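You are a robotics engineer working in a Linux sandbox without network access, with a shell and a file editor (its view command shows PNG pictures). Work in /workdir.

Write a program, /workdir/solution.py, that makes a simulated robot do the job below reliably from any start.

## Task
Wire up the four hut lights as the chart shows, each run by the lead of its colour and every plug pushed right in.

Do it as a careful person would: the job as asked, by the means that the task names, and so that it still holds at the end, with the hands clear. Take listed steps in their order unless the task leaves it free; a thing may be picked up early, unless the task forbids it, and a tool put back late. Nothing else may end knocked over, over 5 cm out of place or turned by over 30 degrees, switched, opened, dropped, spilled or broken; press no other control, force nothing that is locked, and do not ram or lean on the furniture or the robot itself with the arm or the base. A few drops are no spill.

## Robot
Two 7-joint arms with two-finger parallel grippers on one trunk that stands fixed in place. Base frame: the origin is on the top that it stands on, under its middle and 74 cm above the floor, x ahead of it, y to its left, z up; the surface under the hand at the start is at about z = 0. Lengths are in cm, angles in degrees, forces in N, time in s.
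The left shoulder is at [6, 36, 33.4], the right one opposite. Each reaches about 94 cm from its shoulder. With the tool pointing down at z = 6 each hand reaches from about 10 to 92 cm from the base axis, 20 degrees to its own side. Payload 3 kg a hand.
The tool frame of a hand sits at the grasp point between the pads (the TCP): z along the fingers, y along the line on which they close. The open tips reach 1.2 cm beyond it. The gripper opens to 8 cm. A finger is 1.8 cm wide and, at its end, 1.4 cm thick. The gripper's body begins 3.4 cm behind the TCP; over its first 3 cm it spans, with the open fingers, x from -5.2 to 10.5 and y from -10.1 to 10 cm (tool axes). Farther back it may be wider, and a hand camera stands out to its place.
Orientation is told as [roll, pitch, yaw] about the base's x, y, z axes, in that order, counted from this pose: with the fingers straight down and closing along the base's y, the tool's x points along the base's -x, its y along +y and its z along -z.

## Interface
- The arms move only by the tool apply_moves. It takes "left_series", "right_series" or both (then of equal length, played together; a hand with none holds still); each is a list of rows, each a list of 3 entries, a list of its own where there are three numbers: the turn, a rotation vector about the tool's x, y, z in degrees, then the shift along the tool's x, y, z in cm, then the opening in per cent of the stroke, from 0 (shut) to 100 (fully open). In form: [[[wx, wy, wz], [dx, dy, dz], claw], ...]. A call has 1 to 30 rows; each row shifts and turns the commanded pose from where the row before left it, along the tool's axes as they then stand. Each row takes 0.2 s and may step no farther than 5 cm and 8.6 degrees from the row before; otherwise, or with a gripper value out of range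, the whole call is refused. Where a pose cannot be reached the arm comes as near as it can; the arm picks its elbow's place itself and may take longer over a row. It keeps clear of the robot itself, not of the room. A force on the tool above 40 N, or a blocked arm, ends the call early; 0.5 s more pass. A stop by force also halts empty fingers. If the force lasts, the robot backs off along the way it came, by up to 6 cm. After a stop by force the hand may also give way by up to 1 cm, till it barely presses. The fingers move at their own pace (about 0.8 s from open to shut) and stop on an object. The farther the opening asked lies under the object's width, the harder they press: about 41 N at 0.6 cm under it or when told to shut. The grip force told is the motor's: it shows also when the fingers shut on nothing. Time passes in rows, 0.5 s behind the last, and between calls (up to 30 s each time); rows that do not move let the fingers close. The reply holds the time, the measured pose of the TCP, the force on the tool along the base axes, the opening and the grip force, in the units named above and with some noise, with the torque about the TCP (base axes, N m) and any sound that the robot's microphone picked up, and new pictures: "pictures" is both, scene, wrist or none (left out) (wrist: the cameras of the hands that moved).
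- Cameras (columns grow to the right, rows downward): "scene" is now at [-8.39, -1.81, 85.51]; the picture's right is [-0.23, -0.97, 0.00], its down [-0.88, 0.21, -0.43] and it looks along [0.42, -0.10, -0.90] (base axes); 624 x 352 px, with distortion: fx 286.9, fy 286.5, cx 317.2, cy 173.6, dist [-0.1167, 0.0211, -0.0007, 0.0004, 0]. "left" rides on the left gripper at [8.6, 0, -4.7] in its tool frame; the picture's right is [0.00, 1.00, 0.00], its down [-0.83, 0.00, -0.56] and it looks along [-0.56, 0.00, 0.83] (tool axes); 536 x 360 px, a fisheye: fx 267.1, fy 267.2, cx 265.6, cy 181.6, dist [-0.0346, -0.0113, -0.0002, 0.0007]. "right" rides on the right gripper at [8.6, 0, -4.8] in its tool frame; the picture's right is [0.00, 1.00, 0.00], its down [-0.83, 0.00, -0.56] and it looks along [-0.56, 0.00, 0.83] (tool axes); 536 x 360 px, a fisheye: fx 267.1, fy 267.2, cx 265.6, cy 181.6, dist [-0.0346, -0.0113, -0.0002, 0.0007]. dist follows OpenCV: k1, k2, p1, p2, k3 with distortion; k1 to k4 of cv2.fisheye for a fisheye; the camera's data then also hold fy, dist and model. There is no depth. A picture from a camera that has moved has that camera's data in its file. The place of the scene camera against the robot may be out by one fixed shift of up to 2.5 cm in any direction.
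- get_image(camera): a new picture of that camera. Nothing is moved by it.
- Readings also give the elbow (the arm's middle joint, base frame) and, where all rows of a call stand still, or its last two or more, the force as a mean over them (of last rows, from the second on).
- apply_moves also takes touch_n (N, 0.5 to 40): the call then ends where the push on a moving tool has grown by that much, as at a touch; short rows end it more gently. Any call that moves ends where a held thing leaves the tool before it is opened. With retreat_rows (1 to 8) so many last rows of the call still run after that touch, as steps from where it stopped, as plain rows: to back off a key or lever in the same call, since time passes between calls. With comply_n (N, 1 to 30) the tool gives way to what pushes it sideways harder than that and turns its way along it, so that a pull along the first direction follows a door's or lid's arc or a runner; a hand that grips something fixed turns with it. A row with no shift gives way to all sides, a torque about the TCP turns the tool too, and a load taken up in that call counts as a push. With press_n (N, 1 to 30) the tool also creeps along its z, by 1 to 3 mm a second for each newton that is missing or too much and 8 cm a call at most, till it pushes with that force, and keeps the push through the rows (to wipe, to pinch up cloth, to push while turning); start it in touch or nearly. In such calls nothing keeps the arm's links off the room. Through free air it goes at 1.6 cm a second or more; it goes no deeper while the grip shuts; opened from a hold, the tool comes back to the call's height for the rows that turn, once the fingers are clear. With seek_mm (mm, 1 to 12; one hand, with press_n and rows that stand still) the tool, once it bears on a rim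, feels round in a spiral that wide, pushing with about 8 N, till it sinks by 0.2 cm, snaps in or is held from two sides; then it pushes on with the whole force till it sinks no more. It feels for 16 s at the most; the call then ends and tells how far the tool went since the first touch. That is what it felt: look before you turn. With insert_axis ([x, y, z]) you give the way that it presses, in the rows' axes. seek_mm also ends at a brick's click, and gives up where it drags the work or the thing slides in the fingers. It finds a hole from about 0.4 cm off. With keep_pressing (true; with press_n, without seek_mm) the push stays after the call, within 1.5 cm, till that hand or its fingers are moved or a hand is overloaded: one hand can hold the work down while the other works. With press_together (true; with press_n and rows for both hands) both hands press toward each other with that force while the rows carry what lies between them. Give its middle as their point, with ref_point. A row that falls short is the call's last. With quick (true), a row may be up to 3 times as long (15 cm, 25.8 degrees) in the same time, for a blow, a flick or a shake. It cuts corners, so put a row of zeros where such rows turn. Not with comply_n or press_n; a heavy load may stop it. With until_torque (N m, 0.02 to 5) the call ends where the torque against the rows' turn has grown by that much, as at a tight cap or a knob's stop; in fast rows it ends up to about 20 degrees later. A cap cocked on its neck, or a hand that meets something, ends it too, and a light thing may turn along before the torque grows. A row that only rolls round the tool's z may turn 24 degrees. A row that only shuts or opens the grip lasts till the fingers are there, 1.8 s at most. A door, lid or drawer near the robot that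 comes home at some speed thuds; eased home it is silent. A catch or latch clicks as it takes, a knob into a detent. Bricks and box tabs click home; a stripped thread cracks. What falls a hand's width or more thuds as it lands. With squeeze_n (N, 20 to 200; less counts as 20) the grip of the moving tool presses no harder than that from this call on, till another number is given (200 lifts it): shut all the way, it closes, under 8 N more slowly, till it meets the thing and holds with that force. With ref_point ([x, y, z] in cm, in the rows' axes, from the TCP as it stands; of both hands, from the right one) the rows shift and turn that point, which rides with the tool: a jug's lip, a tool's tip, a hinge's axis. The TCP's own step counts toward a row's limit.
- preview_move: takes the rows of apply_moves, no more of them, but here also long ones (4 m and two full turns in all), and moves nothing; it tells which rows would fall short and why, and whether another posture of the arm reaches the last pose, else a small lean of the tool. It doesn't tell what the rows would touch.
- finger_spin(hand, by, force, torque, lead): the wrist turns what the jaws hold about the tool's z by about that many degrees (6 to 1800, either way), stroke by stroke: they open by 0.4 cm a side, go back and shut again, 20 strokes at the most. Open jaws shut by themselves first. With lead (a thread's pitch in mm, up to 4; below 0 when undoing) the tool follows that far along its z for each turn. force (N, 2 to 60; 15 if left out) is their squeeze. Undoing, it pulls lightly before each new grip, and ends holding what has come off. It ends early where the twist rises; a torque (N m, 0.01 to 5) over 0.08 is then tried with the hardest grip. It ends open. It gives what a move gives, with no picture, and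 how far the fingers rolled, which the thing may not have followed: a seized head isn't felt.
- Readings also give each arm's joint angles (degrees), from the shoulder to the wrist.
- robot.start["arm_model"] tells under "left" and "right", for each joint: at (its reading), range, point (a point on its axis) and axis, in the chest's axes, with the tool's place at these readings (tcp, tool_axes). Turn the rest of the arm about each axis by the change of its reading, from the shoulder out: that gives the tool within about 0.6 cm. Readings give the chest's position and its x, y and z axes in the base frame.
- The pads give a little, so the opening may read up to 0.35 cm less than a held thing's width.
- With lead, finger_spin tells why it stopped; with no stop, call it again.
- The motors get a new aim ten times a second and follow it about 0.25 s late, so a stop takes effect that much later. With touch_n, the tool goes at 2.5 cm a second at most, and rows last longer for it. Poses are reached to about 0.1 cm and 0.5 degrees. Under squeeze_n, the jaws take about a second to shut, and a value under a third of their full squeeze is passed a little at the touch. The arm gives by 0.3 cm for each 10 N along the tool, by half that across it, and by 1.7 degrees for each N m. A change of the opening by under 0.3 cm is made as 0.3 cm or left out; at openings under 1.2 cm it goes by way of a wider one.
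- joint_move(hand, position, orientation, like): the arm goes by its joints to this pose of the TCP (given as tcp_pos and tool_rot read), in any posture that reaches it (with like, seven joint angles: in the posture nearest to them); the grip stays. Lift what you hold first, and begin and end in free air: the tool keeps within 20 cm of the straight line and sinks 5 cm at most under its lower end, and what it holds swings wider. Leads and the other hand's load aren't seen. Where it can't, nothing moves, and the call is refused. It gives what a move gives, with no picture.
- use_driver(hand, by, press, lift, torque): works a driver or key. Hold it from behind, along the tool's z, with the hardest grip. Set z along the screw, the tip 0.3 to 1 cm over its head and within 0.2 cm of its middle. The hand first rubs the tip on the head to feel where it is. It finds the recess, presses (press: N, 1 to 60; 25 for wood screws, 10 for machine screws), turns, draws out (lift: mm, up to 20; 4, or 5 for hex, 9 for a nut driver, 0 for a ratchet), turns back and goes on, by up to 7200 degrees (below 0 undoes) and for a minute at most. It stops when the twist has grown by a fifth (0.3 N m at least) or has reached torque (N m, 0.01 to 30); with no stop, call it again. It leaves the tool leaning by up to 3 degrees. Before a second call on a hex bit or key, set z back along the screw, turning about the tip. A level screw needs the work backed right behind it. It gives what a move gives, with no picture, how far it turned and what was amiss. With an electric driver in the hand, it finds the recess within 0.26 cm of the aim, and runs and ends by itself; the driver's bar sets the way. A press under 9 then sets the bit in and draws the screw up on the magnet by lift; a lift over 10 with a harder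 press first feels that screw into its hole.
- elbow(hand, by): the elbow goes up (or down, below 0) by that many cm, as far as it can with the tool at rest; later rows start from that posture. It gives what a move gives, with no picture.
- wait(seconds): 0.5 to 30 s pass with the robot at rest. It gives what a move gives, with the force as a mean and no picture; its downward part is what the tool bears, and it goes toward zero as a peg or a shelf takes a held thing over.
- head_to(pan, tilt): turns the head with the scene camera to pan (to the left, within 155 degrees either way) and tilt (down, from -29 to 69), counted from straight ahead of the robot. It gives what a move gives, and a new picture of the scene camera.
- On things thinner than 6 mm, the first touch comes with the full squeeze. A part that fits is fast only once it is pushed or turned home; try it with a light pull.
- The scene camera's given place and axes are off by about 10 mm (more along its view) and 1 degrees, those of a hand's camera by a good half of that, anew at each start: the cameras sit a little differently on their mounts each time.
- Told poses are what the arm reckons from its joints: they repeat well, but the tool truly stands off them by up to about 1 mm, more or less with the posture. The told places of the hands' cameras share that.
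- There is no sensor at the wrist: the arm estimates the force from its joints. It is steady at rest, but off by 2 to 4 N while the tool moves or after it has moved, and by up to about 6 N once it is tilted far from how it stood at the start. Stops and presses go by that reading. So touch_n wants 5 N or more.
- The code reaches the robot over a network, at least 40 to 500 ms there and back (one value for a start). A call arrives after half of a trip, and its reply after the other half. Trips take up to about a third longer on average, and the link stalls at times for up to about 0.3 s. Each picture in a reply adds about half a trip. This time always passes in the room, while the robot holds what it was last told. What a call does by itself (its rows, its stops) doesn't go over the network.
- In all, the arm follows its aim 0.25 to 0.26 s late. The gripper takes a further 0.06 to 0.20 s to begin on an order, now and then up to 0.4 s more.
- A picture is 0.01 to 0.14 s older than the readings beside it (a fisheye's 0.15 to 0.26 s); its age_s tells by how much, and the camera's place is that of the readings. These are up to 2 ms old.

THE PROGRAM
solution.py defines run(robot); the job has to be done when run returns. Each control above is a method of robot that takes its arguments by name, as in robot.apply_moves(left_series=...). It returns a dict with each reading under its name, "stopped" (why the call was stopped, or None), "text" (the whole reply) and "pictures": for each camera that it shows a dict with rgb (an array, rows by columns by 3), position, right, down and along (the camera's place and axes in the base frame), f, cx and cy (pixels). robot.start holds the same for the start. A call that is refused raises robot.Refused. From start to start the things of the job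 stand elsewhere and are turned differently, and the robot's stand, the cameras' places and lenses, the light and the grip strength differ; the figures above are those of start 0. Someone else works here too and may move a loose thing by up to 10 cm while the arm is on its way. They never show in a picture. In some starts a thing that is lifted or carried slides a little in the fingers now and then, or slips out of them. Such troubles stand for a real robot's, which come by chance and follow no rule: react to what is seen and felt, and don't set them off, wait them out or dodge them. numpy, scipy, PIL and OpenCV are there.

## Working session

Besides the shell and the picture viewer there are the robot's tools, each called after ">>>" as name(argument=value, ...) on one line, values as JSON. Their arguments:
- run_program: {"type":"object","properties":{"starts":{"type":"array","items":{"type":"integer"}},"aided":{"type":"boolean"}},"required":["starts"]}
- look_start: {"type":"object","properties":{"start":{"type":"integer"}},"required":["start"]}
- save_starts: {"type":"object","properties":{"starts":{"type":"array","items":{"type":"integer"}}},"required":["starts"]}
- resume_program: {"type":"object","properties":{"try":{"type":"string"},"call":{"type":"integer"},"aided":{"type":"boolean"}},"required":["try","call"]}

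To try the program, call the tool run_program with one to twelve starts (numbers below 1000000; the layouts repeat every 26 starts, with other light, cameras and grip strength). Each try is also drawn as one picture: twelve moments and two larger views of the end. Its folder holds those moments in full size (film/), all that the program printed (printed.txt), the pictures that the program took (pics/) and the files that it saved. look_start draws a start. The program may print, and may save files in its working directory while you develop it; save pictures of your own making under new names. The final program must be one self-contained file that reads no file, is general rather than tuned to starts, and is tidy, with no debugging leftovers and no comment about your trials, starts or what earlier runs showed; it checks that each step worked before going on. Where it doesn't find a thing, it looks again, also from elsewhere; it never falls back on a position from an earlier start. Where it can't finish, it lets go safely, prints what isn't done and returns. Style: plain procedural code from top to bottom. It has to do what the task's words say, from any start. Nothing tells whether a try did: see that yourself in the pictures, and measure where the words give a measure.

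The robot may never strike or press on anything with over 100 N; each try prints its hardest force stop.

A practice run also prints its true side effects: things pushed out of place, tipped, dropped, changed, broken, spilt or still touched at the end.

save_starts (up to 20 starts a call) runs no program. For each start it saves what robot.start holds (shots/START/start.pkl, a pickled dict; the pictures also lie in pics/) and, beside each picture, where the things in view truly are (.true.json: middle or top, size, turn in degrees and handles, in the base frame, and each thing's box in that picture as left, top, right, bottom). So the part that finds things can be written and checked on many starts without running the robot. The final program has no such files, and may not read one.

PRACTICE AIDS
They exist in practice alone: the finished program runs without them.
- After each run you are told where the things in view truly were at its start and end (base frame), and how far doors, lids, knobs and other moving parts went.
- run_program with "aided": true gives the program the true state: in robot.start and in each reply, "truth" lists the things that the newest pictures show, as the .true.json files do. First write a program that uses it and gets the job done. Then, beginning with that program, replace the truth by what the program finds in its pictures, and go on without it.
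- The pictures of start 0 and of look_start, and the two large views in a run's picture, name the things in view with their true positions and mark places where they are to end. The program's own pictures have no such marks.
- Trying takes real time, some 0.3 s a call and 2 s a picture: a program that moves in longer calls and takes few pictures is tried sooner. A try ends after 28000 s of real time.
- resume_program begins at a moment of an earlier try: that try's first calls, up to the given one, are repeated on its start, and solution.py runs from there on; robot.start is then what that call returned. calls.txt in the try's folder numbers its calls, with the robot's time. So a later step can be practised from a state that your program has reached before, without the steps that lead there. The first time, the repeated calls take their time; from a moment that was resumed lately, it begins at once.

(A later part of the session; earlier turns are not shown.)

View /workdir/v/a.png

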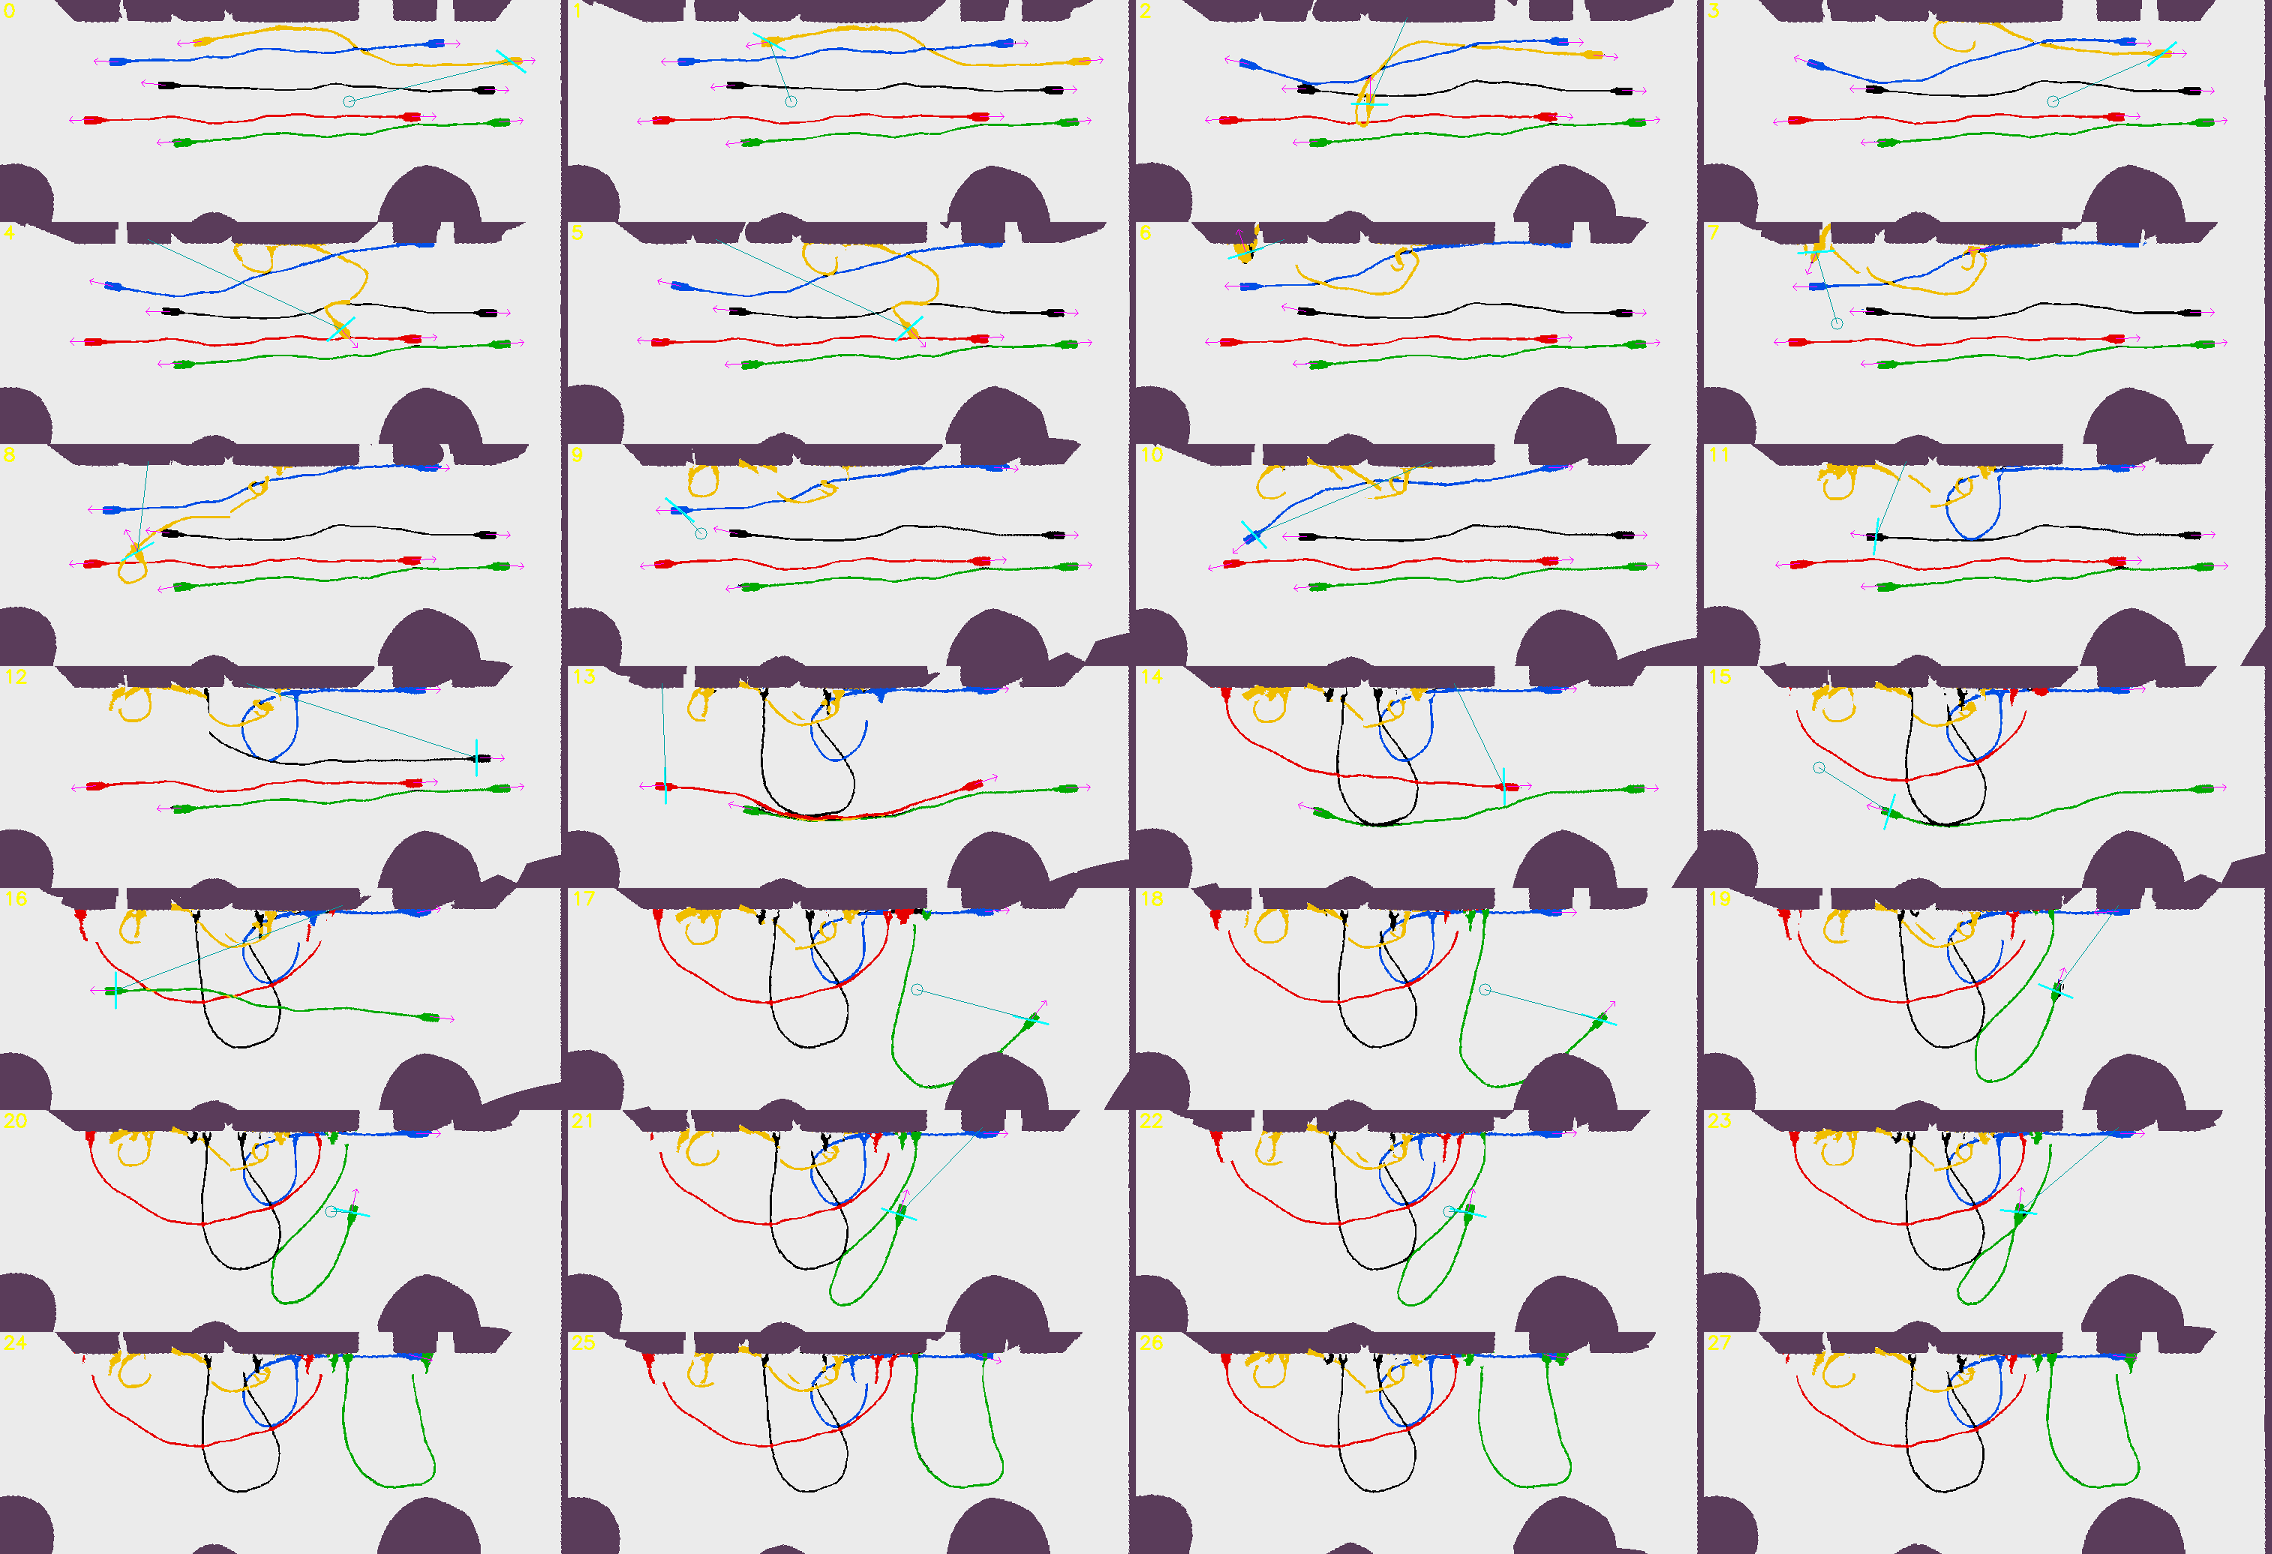

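```bash
cd /workdir && ls && wc -l src/*.py && cat src/p0_head.py src/p1_kin.py
```

```text
ba.py
cam.py
dry.py
e0_left.npy
e0_right.npy
ex.py
ex_ins.py
fake.py
feas.py
feas2.py
feas3.py
huts.py
ik.py
kin.py
lay.py
ld.py
lg.sh
lib0.py
mk.sh
mont.py
pics
raw.py
runs
shots
show.py
solution.py
src
src_old
start0
t1.py
t2.py
t3.py
t4.py
t5.py
t6.py
t7.py
t8.py
t9.py
tm.sh
v
vis.py
   31 src/dbg.py
   52 src/p0_head.py
  253 src/p1_kin.py
  100 src/p2_move.py
  114 src/p3_see.py
  103 src/p4_row.py
  195 src/p5_leads.py
  222 src/p6_choose.py
  192 src/p7_act.py
 1262 total
"""Wire up four hut lights: every lead's two plugs go into the sockets that the chart names.

Lengths are in cm, angles in degrees, forces in N, all in the robot's base frame.
"""
import heapq
import itertools

import cv2
import numpy as np
from scipy import ndimage
from scipy.linalg import block_diag
from scipy.optimize import least_squares
from scipy.sparse.csgraph import dijkstra
from scipy.spatial.transform import Rotation

HANDS = ("left", "right")
OTHER = {"left": "right", "right": "left"}
UP = np.array([0.0, 0.0, 1.0])

# A plug, measured along its axis from the middle of its barrel.
PLUG_RADIUS, BARREL_HALF, PIN_END, BOOT_END = 0.7, 1.3, 2.2, -2.3
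CORD_LENGTH = 48.5

# The row of boxes, measured along its front from the dimmer's middle socket to the left.
SOCKETS = {"red hut": 33.5, "yellow hut": 24.5, "cells": 15.5, "IN": 8.0, "1": 4.0, "2": 0.0, "3": -4.0, "4": -8.0,
           "green hut": -20.0, "blue hut": -30.0}
SOCKET_HEIGHT, SIDE_WALL = 2.6, -45.5

# What the program knows: filled in by run().
world = {}


class Setback(Exception):
    """A step did not work; the caller may try it in another way."""


def unit(v):
    return v / np.linalg.norm(v, axis=-1, keepdims=True)


def heading(yaw):
    return np.array([np.cos(np.radians(yaw)), np.sin(np.radians(yaw)), 0.0])


def yaw_of(v):
    return float(np.degrees(np.arctan2(v[1], v[0])))


def wrap(angle):
    return (angle + 180) % 360 - 180


# ---------------------------------------------------------------- arm geometry

TOOL_DOWN = np.diag([-1.0, 1.0, -1.0])
SHOULDER = {"left": np.array([6.0, 36.0, 33.4]), "right": np.array([6.0, -36.0, 33.4])}
JOINT_SIGN = {"left": np.array([-1.0, 1, -1, 1, -1, 1, -1]), "right": np.ones(7)}
JOINT_MIN = np.array([-164.0, -99, -164, 6, -164, -33, -209])
JOINT_MAX = np.array([164.0, 99, 164, 174, 164, 179, 119])
PARK = {"left": np.array([-25.0, -50, 0, 140, 0, 90, -20]), "right": np.array([0.0, -60, 0, 110, 0, 60, 0])}
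TUCKED = [-25.0, 150.0, 60.0]
UPPER_ARM, FOREARM, WRIST = np.array([[8.25, 0, 31.6], [-8.25, 0, 38.4], [-8.8, 0, 20.7]])

# Balls that wrap the arm: link, x, y, z in that link's frame, radius.
ARM_BALLS = np.array([
    (0, 0, 0, -33, 8.0), (0, 0, 0, -25, 7.0), (0, 0, 0, -16, 6.3), (0, 0, 0, -8, 6.5), (1, 0, -6, 0, 6.5),
    (1, 0, 6, 0, 6.5), (2, 0, 0, 8, 6.3), (2, 0, 0, 15, 6.3), (2, 0, 0, 22, 6.3), (2, 4, 3, 27, 6.3),
    (3, 0, -5.5, 0, 6.3), (3, 0, 5.5, 0, 6.3), (3, -4, -3, 4, 6.3), (4, 0, 0, -31, 6.2), (4, 0, 0, -26, 6.2),
    (4, 0, 0, -21, 6.2), (4, 0, 6, -17, 4.5), (4, 0, 8, -12, 3.8), (4, 0, 8, -7, 4.0), (4, 0, 8, 0, 5.2),
    (4, 0, 3, 0, 5.2), (5, 0, -1, 0, 5.3), (5, -8.8, 0, -4, 4.8), (5, -8.8, 0, 0, 4.8), (5, -8.8, 0, 6, 4.5),
    (6, 0, 5.5, -13, 3.3), (6, 0, -5.5, -13, 3.3)])
ARM_LINKS = ARM_BALLS[:, 0].astype(int)
FIXED_BALLS, WRIST_BALLS = 6, 18

# Balls that wrap the gripper's body, the block on its front and the camera at its back.
HAND_BALLS = np.array(
    [(x, y, -4.4, 1.0) for x in (-1.2, 1.2) for y in np.linspace(-9.1, 9.1, 13)]
    + [(0, y, z, 2.3) for y in np.linspace(-8, 8, 5) for z in (-6, -9)]
    + [(-4.9, y, z, 0.3) for y in (-1.4, 0, 1.4) for z in (-4.4, -5.8, -7.3)]
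    + [(-3.6, 0, -5.8, 1.6), (8.8, 0, -6.0, 1.8), (5, 0, -7.5, 1.0)])


def hand_balls(gap):
    """The gripper's balls with its fingers open by gap."""
    finger = [(x, y, z, 0.3) for x in (-0.6, 0.6) for y in (0.3, 1.1) for z in (0.85, -0.6)] + [(0, 1.7, -2.5, 1.1)]
    both = [(x, side * (y + gap / 2), z, r) for side in (-1, 1) for x, y, z, r in finger]
    return np.vstack([HAND_BALLS, both])


def tool_axes(yaw, tilt=0.0, roll=0.0):
    """Fingers down, the camera behind them as seen along yaw, the hand leaning back by tilt."""
    return Rotation.from_euler("ZXY", [yaw, roll, -tilt], degrees=True).as_matrix() @ TOOL_DOWN


def turn_about(axis, angles):
    """Rotation matrices about y (axis 1) or z (axis 2); angles in radians."""
    i, j = (axis + 1) % 3, (axis + 2) % 3
    m = np.zeros((len(angles), 3, 3))
    m[:, axis, axis] = 1
    m[:, i, i] = m[:, j, j] = np.cos(angles)
    m[:, j, i] = np.sin(angles)
    m[:, i, j] = -m[:, j, i]
    return m


def link_frames(hand, postures):
    """Axes and origins of the seven links for each posture; the last link is the tool."""
    angles = np.radians(np.atleast_2d(postures) * JOINT_SIGN[hand])
    axes = [turn_about(2, angles[:, 0])]
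    for i in range(1, 7):
        axes.append(axes[-1] @ turn_about(1 if i % 2 else 2, angles[:, i]))
    shoulder = np.tile(SHOULDER[hand], (len(angles), 1))
    elbow = shoulder + axes[2] @ UPPER_ARM
    wrist = elbow + axes[3] @ FOREARM
    origins = [shoulder, shoulder, shoulder, elbow, wrist, wrist, wrist + axes[5] @ WRIST]
    return np.stack(axes, 1), np.stack(origins, 1)


def postures_for(hand, position, axes, step=2.0):
    """All postures that put the tool at this pose, sampled over the last joint."""
    q7 = np.radians(np.arange(JOINT_MIN[6], JOINT_MAX[6], step)) * JOINT_SIGN[hand][6]
    link6 = axes @ turn_about(2, -q7)
    reach = position - link6 @ WRIST - SHOULDER[hand]
    upper, fore = np.linalg.norm(UPPER_ARM), np.linalg.norm(FOREARM)
    cos4 = ((reach ** 2).sum(1) - upper ** 2 - fore ** 2) / (2 * upper * fore)
    q4 = np.arccos(np.clip(cos4, -1, 1)) + np.arctan(UPPER_ARM[0] / UPPER_ARM[2]) - np.arctan(FOREARM[0] / FOREARM[2])
    in4, in6 = turn_about(1, -q4) @ UPPER_ARM + FOREARM, np.einsum("nji,nj->ni", link6, reach)
    sin5 = -in6[:, 1] / in4[:, 0]
    keep = np.tile(np.flatnonzero((abs(cos4) < 1) & (abs(sin5) < 1)), 2)
    q7, link6, q4, in4, in6, q5 = q7[keep], link6[keep], q4[keep], in4[keep], in6[keep], np.arcsin(sin5[keep])
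    q5[len(keep) // 2:] = np.pi - q5[len(keep) // 2:]
    q6 = np.arctan2(in4[:, 0] * np.cos(q5), in4[:, 2]) - np.arctan2(in6[:, 0], in6[:, 2])
    m = link6 @ turn_about(1, -q6) @ turn_about(2, -q5) @ turn_about(1, -q4)
    q1, q3 = np.arctan2(m[:, 1, 2], m[:, 0, 2]), np.arctan2(m[:, 2, 1], -m[:, 2, 0])
    q2 = np.arccos(np.clip(m[:, 2, 2], -1, 1))
    found = np.vstack([np.stack([q1, q2, q3, q4, q5, q6, q7], 1),
                       np.stack([q1 + np.pi, -q2, q3 + np.pi, q4, q5, q6, q7], 1)])
    found = (np.degrees(found) * JOINT_SIGN[hand] - JOINT_MIN) % 360 + JOINT_MIN
    return found[(found <= JOINT_MAX).all(1)]


def arm_balls(hand, postures, gap):
    """Middles (posture, ball, xyz) and radii of the balls of the arm and then of its gripper."""
    axes, origins = link_frames(hand, postures)
    gripper = hand_balls(gap)
    arm = origins[:, ARM_LINKS] + np.einsum("nbij,bj->nbi", axes[:, ARM_LINKS], ARM_BALLS[:, 1:4])
    tool = origins[:, 6, None] + gripper[:, :3] @ axes[:, 6].transpose(0, 2, 1)
    return np.concatenate([arm, tool], 1), np.concatenate([ARM_BALLS[:, 4], gripper[:, 3]])


# ---------------------------------------------------------------- room to move

# Balls that wrap the trunk: its foot, the plate on that, and the pole that leans back.
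TRUNK_BALLS = np.array([(0, 0, 2, 6.5), (4, 0, 9.5, 4.0), (-5, 0, 9.5, 6.0)]
                       + [(-0.17 * (z - 10), 0, z, 3.5) for z in range(10, 90, 5)])
POSTS = np.vstack([TRUNK_BALLS] + [np.c_[SHOULDER[hand] + ARM_BALLS[:3, 1:4], ARM_BALLS[:3, 4]] for hand in HANDS])


def block(middle, yaw, size):
    """An upright box as an obstacle."""
    return np.array([*middle, yaw, *np.asarray(size) / 2], float)


def box_distance(points, boxes):
    """Distance from each point to the nearest of these boxes; below zero inside."""
    offset = points[..., None, :] - boxes[:, :3]
    cos, sin = np.cos(np.radians(boxes[:, 3])), np.sin(np.radians(boxes[:, 3]))
    outside = abs(np.stack([offset[..., 0] * cos + offset[..., 1] * sin,
                            offset[..., 1] * cos - offset[..., 0] * sin, offset[..., 2]], -1)) - boxes[:, 4:]
    return (np.linalg.norm(np.maximum(outside, 0), axis=-1) + np.minimum(outside.max(-1), 0)).min(-1)


def ball_distance(middles, radii, others, other_radii):
    """For each posture, the least gap between two sets of balls."""
    square = ((middles ** 2).sum(-1)[..., None] + (others ** 2).sum(-1)[..., None, :]
              - 2 * middles @ np.swapaxes(others, -1, -2))
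    return (np.sqrt(np.maximum(square, 0)) - radii[:, None] - other_radii).min((-1, -2))


def hand_room(position, axes, gap, things=()):
    """How far the gripper at this pose stays off the row, the walls, the robot's fixed parts and these things."""
    balls = hand_balls(gap)
    middles, radii = position + balls[:, :3] @ axes.T, balls[:, 3]
    return min((box_distance(middles, np.vstack([world["blocks"], *things])) - radii).min(),
               ball_distance(middles, radii, POSTS[:, :3], POSTS[:, 3]) - 1.5)


def clearances(hand, postures, gap, other_posture):
    """For each posture the gaps left: gripper to the room and the table, then the arm's with their margins."""
    postures = np.atleast_2d(postures)
    middles, radii = arm_balls(hand, postures, gap)
    other, other_radii = arm_balls(OTHER[hand], other_posture, 8.0)
    count = len(ARM_BALLS)
    room = box_distance(middles[:, FIXED_BALLS:], world["blocks"]) - radii[FIXED_BALLS:]
    far, far_radii = middles[:, WRIST_BALLS:], radii[WRIST_BALLS:]
    return np.stack([
        room[:, count - FIXED_BALLS:].min(1),
        (middles[:, count:, 2] - radii[count:]).min(1),
        room[:, :count - FIXED_BALLS].min(1) - 2.0,
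        ball_distance(middles, radii, TRUNK_BALLS[:, :3], TRUNK_BALLS[:, 3]) - 1.5,
        ball_distance(far, far_radii, middles[:, :FIXED_BALLS + 2], radii[:FIXED_BALLS + 2]) - 1.0,
        ball_distance(middles[:, FIXED_BALLS:], radii[FIXED_BALLS:], other[0], other_radii) - 3.0,
        (np.minimum(postures - JOINT_MIN, JOINT_MAX - postures).min(1) - 1.5) / 2.5], 1)


def good_postures(hand, poses, gap):
    """Postures at the first pose that also serve the later ones, each with a cost that grows near obstacles."""
    start = last = postures_for(hand, *poses[0])
    cost = np.zeros(len(start))
    for k, pose in enumerate(poses):
        if k and len(start):
            there = postures_for(hand, *pose)
            if not len(there):
                return start[:0], cost[:0]
            apart = np.linalg.norm(last[:, None] - there, axis=-1)
            keep = apart.min(1) < 25 + 6 * np.linalg.norm(pose[0] - poses[k - 1][0])
            start, cost, last = start[keep], cost[keep], there[apart.argmin(1)[keep]]
        if not len(start):
            break
        gaps = clearances(hand, last, gap, PARK[OTHER[hand]])[:, 2:]
        keep = gaps.min(1) > 0
        start, cost, last = start[keep], np.maximum(cost, np.exp(-gaps / 2).sum(1))[keep], last[keep]
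    return start, cost + np.maximum(abs(start[:, 2]) - 50, 0) / 80


def carrying_room(hand, postures, ends, leash):
    """The room left for a carried lead: near the straight way, before the row, hand upright and cord slack."""
    axes, origins = link_frames(hand, postures)
    tool, (anchor, length, held_end) = origins[:, 6], leash
    detour = np.linalg.norm(tool[:, None] - ends, axis=-1).sum(1) - np.linalg.norm(ends[1] - ends[0])
    return np.stack([10 - detour, -4.5 - row_coordinates(tool)[0], 20 * (-axes[:, 6, 2, 2] - 0.55),
                     length - np.linalg.norm(tool + axes[:, 6] @ held_end - anchor, axis=1)], 1)


def bend_path(path, shortfall):
    """Bend a path between its ends, so that it is short and lacks no room."""
    count, path, pull = len(path) - 2, path.copy(), 0.02
    chain = pull * np.kron(2 * np.eye(count) - np.eye(count, k=1) - np.eye(count, k=-1), np.eye(7))
    for _ in range(18):
        nudged = path[1:-1] + np.vstack([np.zeros(7), np.eye(7) * 0.2])[:, None]
        tries = 2 * np.maximum(shortfall(nudged.reshape(-1, 7)), 0).reshape(8, count, -1)
        if tries[0].max() < 1.0:
            break
        slope = ((tries[1:] - tries[0]) / 0.2).transpose(1, 0, 2)
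        normal = block_diag(*(slope @ slope.transpose(0, 2, 1) + 0.01 * np.eye(7))) + chain
        downhill = (slope @ tries[0][..., None])[..., 0] - pull * np.diff(path, 2, axis=0)
        step = np.linalg.solve(normal, downhill.ravel()).reshape(count, 7)
        path[1:-1] = np.clip(path[1:-1] - step / max(1, abs(step).max() / 12), JOINT_MIN + 1, JOINT_MAX - 1)
    return path


def plan_path(hand, corners, gap, other_posture, leash):
    """The postures to pass on a clear way from the first corner to the last, or None."""
    ends = link_frames(hand, corners[[0, -1]])[1][:, 6]

    def room(postures):
        gaps = clearances(hand, postures, gap, other_posture) - [1.0, 3.6, 0, 0, 0, 0, -0.5]
        return gaps if leash is None else np.hstack([gaps, carrying_room(hand, postures, ends, leash)])

    along = np.r_[0, np.cumsum(abs(np.diff(corners, axis=0)).max(1) + 1e-6)]
    share = np.linspace(0, 1, int(max(along[-1] / 12, np.linalg.norm(ends[1] - ends[0]) / 4)) + 3)
    path = np.stack([np.interp(share * along[-1], along, corners[:, j]) for j in range(7)], 1)
    least = np.minimum(room(corners[[0, -1]]).min(0) - 0.3, 0)
    path = bend_path(path, lambda postures: least + 1.3 - room(postures))

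    def straight(i, j):
        parts = np.linspace(0, 1, int(abs(path[j] - path[i]).max() / 3) + 3)[:, None]
        between = path[i] + parts * (path[j] - path[i])
        tool = link_frames(hand, between)[1][:, 6]
        way = tool[-1] - tool[0]
        stray = tool - tool[0] - np.clip((tool - tool[0]) @ way / (way @ way + 1e-6), 0, 1)[:, None] * way
        return (np.linalg.norm(stray, axis=1).max() < 12 and tool[:, 2].min() > min(tool[0, 2], tool[-1, 2]) - 3
                and (room(between) > least).all())

    route, i = [], 0
    while i < len(path) - 1:
        if not straight(i, i + 1):
            return None
        j = i + 1
        while j < len(path) - 1 and straight(i, j + 1):
            j += 1
        route.append(path[j])
        i = j
    return route


def plan_travel(hand, start, goals, costs, gap, other_posture, leash=None, effort=8):
    """A route to one of the goal postures, the cheapest and nearest first; None if there is none."""
    picks = []
    for i in np.argsort(costs + np.linalg.norm(goals - start, axis=1) / 250):
        if len(picks) < 4 and all(abs(goals[i] - goal).max() > 25 for goal in picks):
            picks.append(goals[i])
    chance = np.random.default_rng(0)
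    for attempt in range(effort):
        for goal in picks:
            corners = [start, goal]
            if attempt:
                detour = (start + goal) / 2 + attempt / 6 * chance.normal(0, 1, 7) * [30, 15, 30, 15, 50, 40, 50]
                if leash is None and attempt % 2:
                    detour[[1, 3, 5]] = TUCKED
                corners.insert(1, np.clip(detour, JOINT_MIN + 8, JOINT_MAX - 8))
            route = plan_path(hand, np.array(corners), gap, other_posture, leash)
            if route:
                return route
    return None
```

```bash
cd /workdir && cat src/p2_move.py src/p3_see.py src/p4_row.py
```

```text
# ---------------------------------------------------------------- moving

STILL = (np.zeros(3), np.zeros(3))


def note(reply):
    """Keep the readings of a reply."""
    if "left_tcp_pos" in reply:
        world["reading"] = reply
    return reply


def reading(hand, name):
    return np.array(world["reading"][f"{hand}_{name}"], float)


def joints(hand):
    return reading(hand, "joint angles")


def finger_gap(hand):
    return float(reading(hand, "finger_gap"))


def tool_pose(hand):
    axes = Rotation.from_euler("xyz", reading(hand, "tool_rot"), degrees=True).as_matrix() @ TOOL_DOWN
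    return reading(hand, "tcp_pos"), axes


def play(robot, hand, rows, **options):
    """Play rows of (turn, shift) with the opening that this hand was last given."""
    series = [[[float(v) for v in turn], [float(v) for v in shift], world["opening"][hand]] for turn, shift in rows]
    reply = note(robot.apply_moves(**{f"{hand}_series": series}, **options))
    if reply["stopped"]: dbg("stop", hand, reply["stopped"][:150])
    return reply


def set_fingers(robot, hand, gap):
    if world["opening"][hand] != gap / 0.08:
        world["opening"][hand] = gap / 0.08
        play(robot, hand, [STILL])


def glide(robot, hand, position, axes=None, step=2.0, **options):
    """Move the tool in a straight line; tells how far from its aim it ended."""
    start, now = tool_pose(hand)
    turn = Rotation.from_matrix(now.T @ (now if axes is None else axes)).as_rotvec(degrees=True)
    count = int(min(30, max(np.linalg.norm(position - start) / step, np.linalg.norm(turn) / 6) + 1))
    rows = []
    for _ in range(count):
        rows.append((turn / count, now.T @ (position - start) / count))
        now = now @ Rotation.from_rotvec(turn / count, degrees=True).as_matrix()
    play(robot, hand, rows, **options)
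    return np.linalg.norm(tool_pose(hand)[0] - position)


def follow(robot, hand, route):
    """Take the arm through the postures of a route; tells whether it got through."""
    for posture in route:
        axes, origins = link_frames(hand, posture)
        angles = Rotation.from_matrix(axes[0, 6] @ TOOL_DOWN).as_euler("xyz", degrees=True)
        try:
            reply = note(robot.joint_move(hand=hand, position=origins[0, 6].tolist(), orientation=angles.tolist(),
                                          like=posture.tolist()))
        except robot.Refused as why:
            dbg("refused", hand, posture.round(), clearances(hand, posture, 2, joints(OTHER[hand])).round(1), why)
            return False
        if reply["stopped"]:
            dbg("follow stopped", hand, posture.round(), joints(hand), reply["stopped"])
            raise Setback(f"the {hand} arm was stopped on its way")
        if abs(joints(hand) - posture).max() > 15:
            dbg("follow off", hand, posture.round(), joints(hand))
            return False
    return True


def travel(robot, hand, goals, costs, leash=None):
    """Take the arm through free air to one of the goal postures."""
    for _ in range(4):
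        route = plan_travel(hand, joints(hand), goals, costs, finger_gap(hand), joints(OTHER[hand]), leash)
        if not route:
            dbg("no route", hand, joints(hand), len(goals), goals[:1].round(), joints(OTHER[hand]))
            break
        if follow(robot, hand, route):
            return
        costs = costs + 2.0 * (abs(goals - route[-1]).max(1) < 25)
    raise Setback(f"the {hand} arm found no way")


def park(robot, hand):
    if abs(joints(hand) - PARK[hand]).max() > 15:
        travel(robot, hand, PARK[hand][None], np.zeros(1))


def call_up(robot, hand):
    """Make this the working hand; the other one gets out of its way."""
    park(robot, OTHER[hand])
    world["hands"] = hand, OTHER[hand]


# ---------------------------------------------------------------- cameras

CAMERA_PLACE, CAMERA_SLANT = np.array([8.6, 0.0, -4.75]), 34.3
HUES = {"red": 0.0, "yellow": 48.0, "green": 140.0, "blue": 215.0}


def camera_view(picture, error=np.zeros(6)):
    """A picture with its camera shifted and turned by the error of its mount."""
    axes = np.array([picture["right"], picture["down"], picture["along"]], float)
    return dict(picture, place=picture["position"] + error[:3] @ axes,
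                axes=Rotation.from_rotvec(error[3:], degrees=True).as_matrix() @ axes)


def take_view(robot, hand):
    """A new picture; the arm rests a moment first, as a picture is older than the pose told with it."""
    note(robot.wait(seconds=0.5))
    picture = note(robot.get_image(camera=hand))["pictures"][hand]
    return camera_view(dict(picture, tool=(*tool_pose(hand), finger_gap(hand))), world["mount"][hand])


def lens(view, off_axis):
    """How far from the picture's middle, in focal lengths, a ray at this angle (radians) lands."""
    k = view["dist"]
    if view["model"] == "fisheye":
        return off_axis * np.polyval([k[3], k[2], k[1], k[0], 1], off_axis ** 2)
    slope = np.tan(np.minimum(off_axis, 1.2))
    return slope * np.polyval([k[4], k[1], k[0], 1], slope ** 2)


def to_pixels(view, points):
    local = (points - view["place"]) @ view["axes"].T
    across = np.hypot(local[..., 0], local[..., 1]) + 1e-9
    scale = lens(view, np.minimum(np.arctan2(across, local[..., 2]), 1.6)) / across
    return local[..., :2] * scale[..., None] * [view["f"], view["fy"]] + [view["cx"], view["cy"]]


def to_rays(view, pixels):
    flat = (pixels - np.array([view["cx"], view["cy"]])) / [view["f"], view["fy"]]
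    radius = np.linalg.norm(flat, axis=-1, keepdims=True) + 1e-9
    angles = np.linspace(0, 1.5, 600)
    angle = np.interp(radius, lens(view, angles), angles)
    return np.concatenate([flat / radius * np.sin(angle), np.cos(angle)], -1) @ view["axes"]


def sample(view, points, image=None, outside=0):
    """What the picture (or an image made from it) shows at a grid of points."""
    pixels = to_pixels(view, points).astype(np.float32)
    return cv2.remap(view["rgb"] if image is None else image, pixels[..., 0], pixels[..., 1], cv2.INTER_LINEAR,
                     borderValue=outside)


def level_grid(xs, ys, z):
    return np.stack(np.broadcast_arrays(xs[:, None], ys, z), -1)


def looking_pose(target, yaw, slant, distance):
    """The tool pose from which the hand's camera looks at target along yaw, slant degrees off straight down."""
    axes = tool_axes(yaw, slant - CAMERA_SLANT)
    sight = heading(yaw) * np.sin(np.radians(slant)) - UP * np.cos(np.radians(slant))
    return target - distance * sight - axes @ CAMERA_PLACE, axes


def look_at(robot, hand, target, yaw, slant, distance, leeway=1.0):
    """Take a picture of target from about this direction, wherever the arm is at ease."""
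    goals, costs = [], []
    for turn, tip, farther in ((0, 0, 0), (12, 0, 0), (-12, 0, 0), (0, -12, 2), (25, -6, 2), (-25, -6, 2),
                               (0, -20, 5), (45, -10, 3), (-45, -10, 3)):
        pose = looking_pose(target, yaw + turn * leeway, slant + tip * (slant > 15), distance + farther)
        if hand_room(*pose, finger_gap(hand)) > 3:
            postures, cost = good_postures(hand, [pose], finger_gap(hand))
            goals.append(postures)
            costs.append(cost + abs(turn) / 100 + abs(tip) / 60)
            if len(cost) and cost.min() < 0.2:
                break
    if not goals:
        raise Setback("no room to look")
    travel(robot, hand, np.vstack(goals), np.concatenate(costs))
    return take_view(robot, hand)


def mount_error(views):
    """The shift and turn of a hand's camera that make rays to the same features in several views meet."""
    sift, found = cv2.SIFT_create(1500, contrastThreshold=0.02, enable_precise_upscale=True), []
    for view in views:
        grey = cv2.resize(cv2.cvtColor(view["rgb"], cv2.COLOR_RGB2GRAY), None, fx=2, fy=2, interpolation=cv2.INTER_CUBIC)
        points, looks = sift.detectAndCompute(grey, None)
        pixels = np.array([point.pt for point in points]) / 2 - 0.25
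        found.append((to_rays(dict(view, axes=np.eye(3)), pixels), looks))
    pairs = []
    for i in range(len(views)):
        for j in range(i):
            for best, second in cv2.BFMatcher().knnMatch(found[i][1], found[j][1], k=2):
                one, two = found[i][0][best.queryIdx], found[j][0][best.trainIdx]
                if best.distance < 0.72 * second.distance and np.linalg.norm(one - two) > 0.012:
                    pairs.append((i, j, *one, *two))
    pairs = np.array(pairs).reshape(-1, 8)

    def misses(error, pairs):
        cameras = [camera_view(view, error) for view in views]
        places, axes = np.array([c["place"] for c in cameras]), np.array([c["axes"] for c in cameras])
        i, j = pairs[:, :2].astype(int).T
        one, two = np.einsum("ni,nij->nj", pairs[:, 2:5], axes[i]), np.einsum("ni,nij->nj", pairs[:, 5:], axes[j])
        across = np.cross(one, places[j] - places[i]), np.cross(two, places[j] - places[i])
        pixels = views[0]["f"] * (across[0] * two).sum(1) / np.sqrt((across[0] ** 2 + across[1] ** 2).sum(1) + 1e-9)
        return np.r_[pixels, 0.5 * error]

    error = np.zeros(6)
    for limit, scale in ((14, 3.0), (5, 1.0), (2, 0.4)):
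        near = pairs[abs(misses(error, pairs)[:-6]) < limit]
        error = least_squares(misses, error, loss="cauchy", f_scale=scale, args=(near,)).x
    dbg("mount", error.round(2), len(near), np.median(abs(misses(error, near))).round(2))
    return error if (abs(misses(error, near)) < 0.8).sum() > 80 and abs(error).max() < 3 else None


# ---------------------------------------------------------------- the row of boxes

def on_row(behind, along, z=0.0):
    """A point given from the foot of the dimmer's front: behind that front, along the row to the left, and up."""
    origin, yaw = world["row"]
    return origin + behind * heading(yaw) + along * heading(yaw + 90) + z * UP


def row_coordinates(points):
    origin, yaw = world["row"]
    return (points - origin) @ heading(yaw), (points - origin) @ heading(yaw + 90)


def at_socket(name, before=0.0):
    return on_row(-before, SOCKETS[name], SOCKET_HEIGHT)


def set_row(origin, yaw, doubt):
    """Place the row, and with it the chart behind it, the shelf above that and the walls."""
    def box(front, back, along, width, low, high):
        size = np.array([back - front, width, high - low]) + 2 * doubt
        return block(on_row((front + back) / 2, along, (low + high) / 2), yaw, size)

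    world["row"] = origin, yaw
    huts = [along for name, along in SOCKETS.items() if name.endswith("hut")]
    world["boxes"] = np.array([box(0, 6.5, 0, 20, -4, 5.4), box(0, 6.5, SOCKETS["cells"], 6.4, -4, 4)]
                              + [box(0, 6.5, along, 6.4, -4, 4) for along in huts]
                              + [box(0.3, 6.3, along, 7.2, 4, 11.4) for along in huts])
    room = [box(7, 99, 0, 400, -50, 13), box(12, 99, 0, 400, -50, 27), box(8, 99, 0, 400, 62, 200),
            box(32, 99, 0, 400, -50, 200), box(-200, 99, SIDE_WALL - 50, 100, -50, 200)]
    world["blocks"] = np.vstack([world["boxes"], room])


def spot_row(view):
    """Place the row roughly, by the huts' roofs in a picture of the scene camera; tells whether all four showed."""
    xs, ys = np.arange(15, 70, 0.4), np.arange(-75, 55, 0.4)
    top = sample(view, level_grid(xs, ys, 9.0)).astype(np.float32)
    white = np.median(top[top.any(-1)], axis=0)
    hue, strength, bright = cv2.split(cv2.cvtColor(top / white, cv2.COLOR_RGB2HSV))
    roofs = []
    for wanted in HUES.values():
        roof = (abs(wrap(hue - wanted)) < 25) & (strength > 0.4) & (bright > 0.1)
        share = cv2.GaussianBlur(np.float32(roof), (0, 0), 6)
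        i, j = np.unravel_index(share.argmax(), share.shape)
        roofs.append((xs[i], ys[j], 0.0))
    origin, yaw, misses = lay_row([SOCKETS[f"{colour} hut"] for colour in HUES], np.array(roofs))
    if misses.max() < 2.5:
        set_row(origin - 3.3 * heading(yaw), yaw, 2.0)
    return misses.max() < 2.5


def lay_row(alongs, places, weights=None):
    """Origin and yaw of the row that has these points at these distances along it, and how far each is off."""
    alongs = np.array(alongs)
    yaw = yaw_of(np.polyfit(alongs, places, 1, w=weights)[0]) - 90
    origins = (places - alongs[:, None] * heading(yaw + 90)) * [1, 1, 0]
    origin = np.average(origins, axis=0, weights=weights)
    return origin, yaw, np.linalg.norm(origins - origin, axis=1)


def socket_strength(view, places):
    """How much the picture at each place differs from a small upright ring around it."""
    tones = np.log(view["rgb"].astype(np.float32) + 12)

    def around(radius, count):
        return np.array([sample(view, places + radius * np.array([0, np.cos(a), np.sin(a)]), tones, (np.nan,) * 3)
                         for a in np.arange(count) * 2 * np.pi / count])

    steps = around(0.65, 8) - around(0.15, 4).mean(0)
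    return np.nan_to_num(np.sort((steps * unit(steps.mean(0) + 1e-6)).sum(-1), axis=0)[1])


def find_sockets(views):
    """Place the row exactly, by its sockets in several views; tells whether they showed."""
    step, (origin, yaw), alongs = 0.06, world["row"], np.array(list(SOCKETS.values()))
    xs, ys = origin[0] + np.arange(-6, 6, step), origin[1] + np.arange(-37, 41, step)
    grid = level_grid(xs, ys, SOCKET_HEIGHT)
    weights = np.array([(np.maximum((grid - v["place"])[..., 0], 1) / ((grid - v["place"]) ** 2).sum(-1)) ** 4
                        for v in views])
    strength = (np.array([socket_strength(view, grid) for view in views]) * weights).sum(0) / weights.sum(0)
    strength = cv2.GaussianBlur(np.float32(strength), (0, 0), 1.5)
    wide = np.sqrt(ndimage.maximum_filter(np.maximum(strength, 0), 5))
    best = 0, None
    for turn in np.arange(-4, 4, 0.2):
        cells = np.int32((origin + alongs[:, None] * heading(yaw + turn + 90) - grid[0, 0])[:, :2] / step)
        shifts = np.mgrid[-75:76:2, -90:91:2].reshape(2, -1).T
        tries = np.clip(cells + shifts[:, None], 6, np.array(wide.shape) - 7)
        score = wide[tries[..., 0], tries[..., 1]].sum(1)
        best = max(best, (score.max(), tries[score.argmax()]), key=lambda pair: pair[0])
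    places, peaks = [], []
    for i, j in best[1]:
        patch = strength[i - 6:i + 7, j - 6:j + 7]
        crest = np.maximum(patch - 0.6 * patch.max(), 0) + 1e-9
        places.append(np.average(grid[i - 6:i + 7, j - 6:j + 7].reshape(-1, 3), axis=0, weights=crest.ravel()))
        peaks.append(np.clip(patch.max(), 0.01, 0.5))
    origin, yaw, misses = lay_row(alongs, np.array(places), np.array(peaks))
    dbg("row", origin.round(2), round(yaw, 2), np.round(peaks, 2), misses.round(2))
    found = ((np.array(peaks) > 0.15) & (misses < 0.3)).sum() >= 6
    if found:
        set_row(origin, yaw, 0.0)
    return found
```

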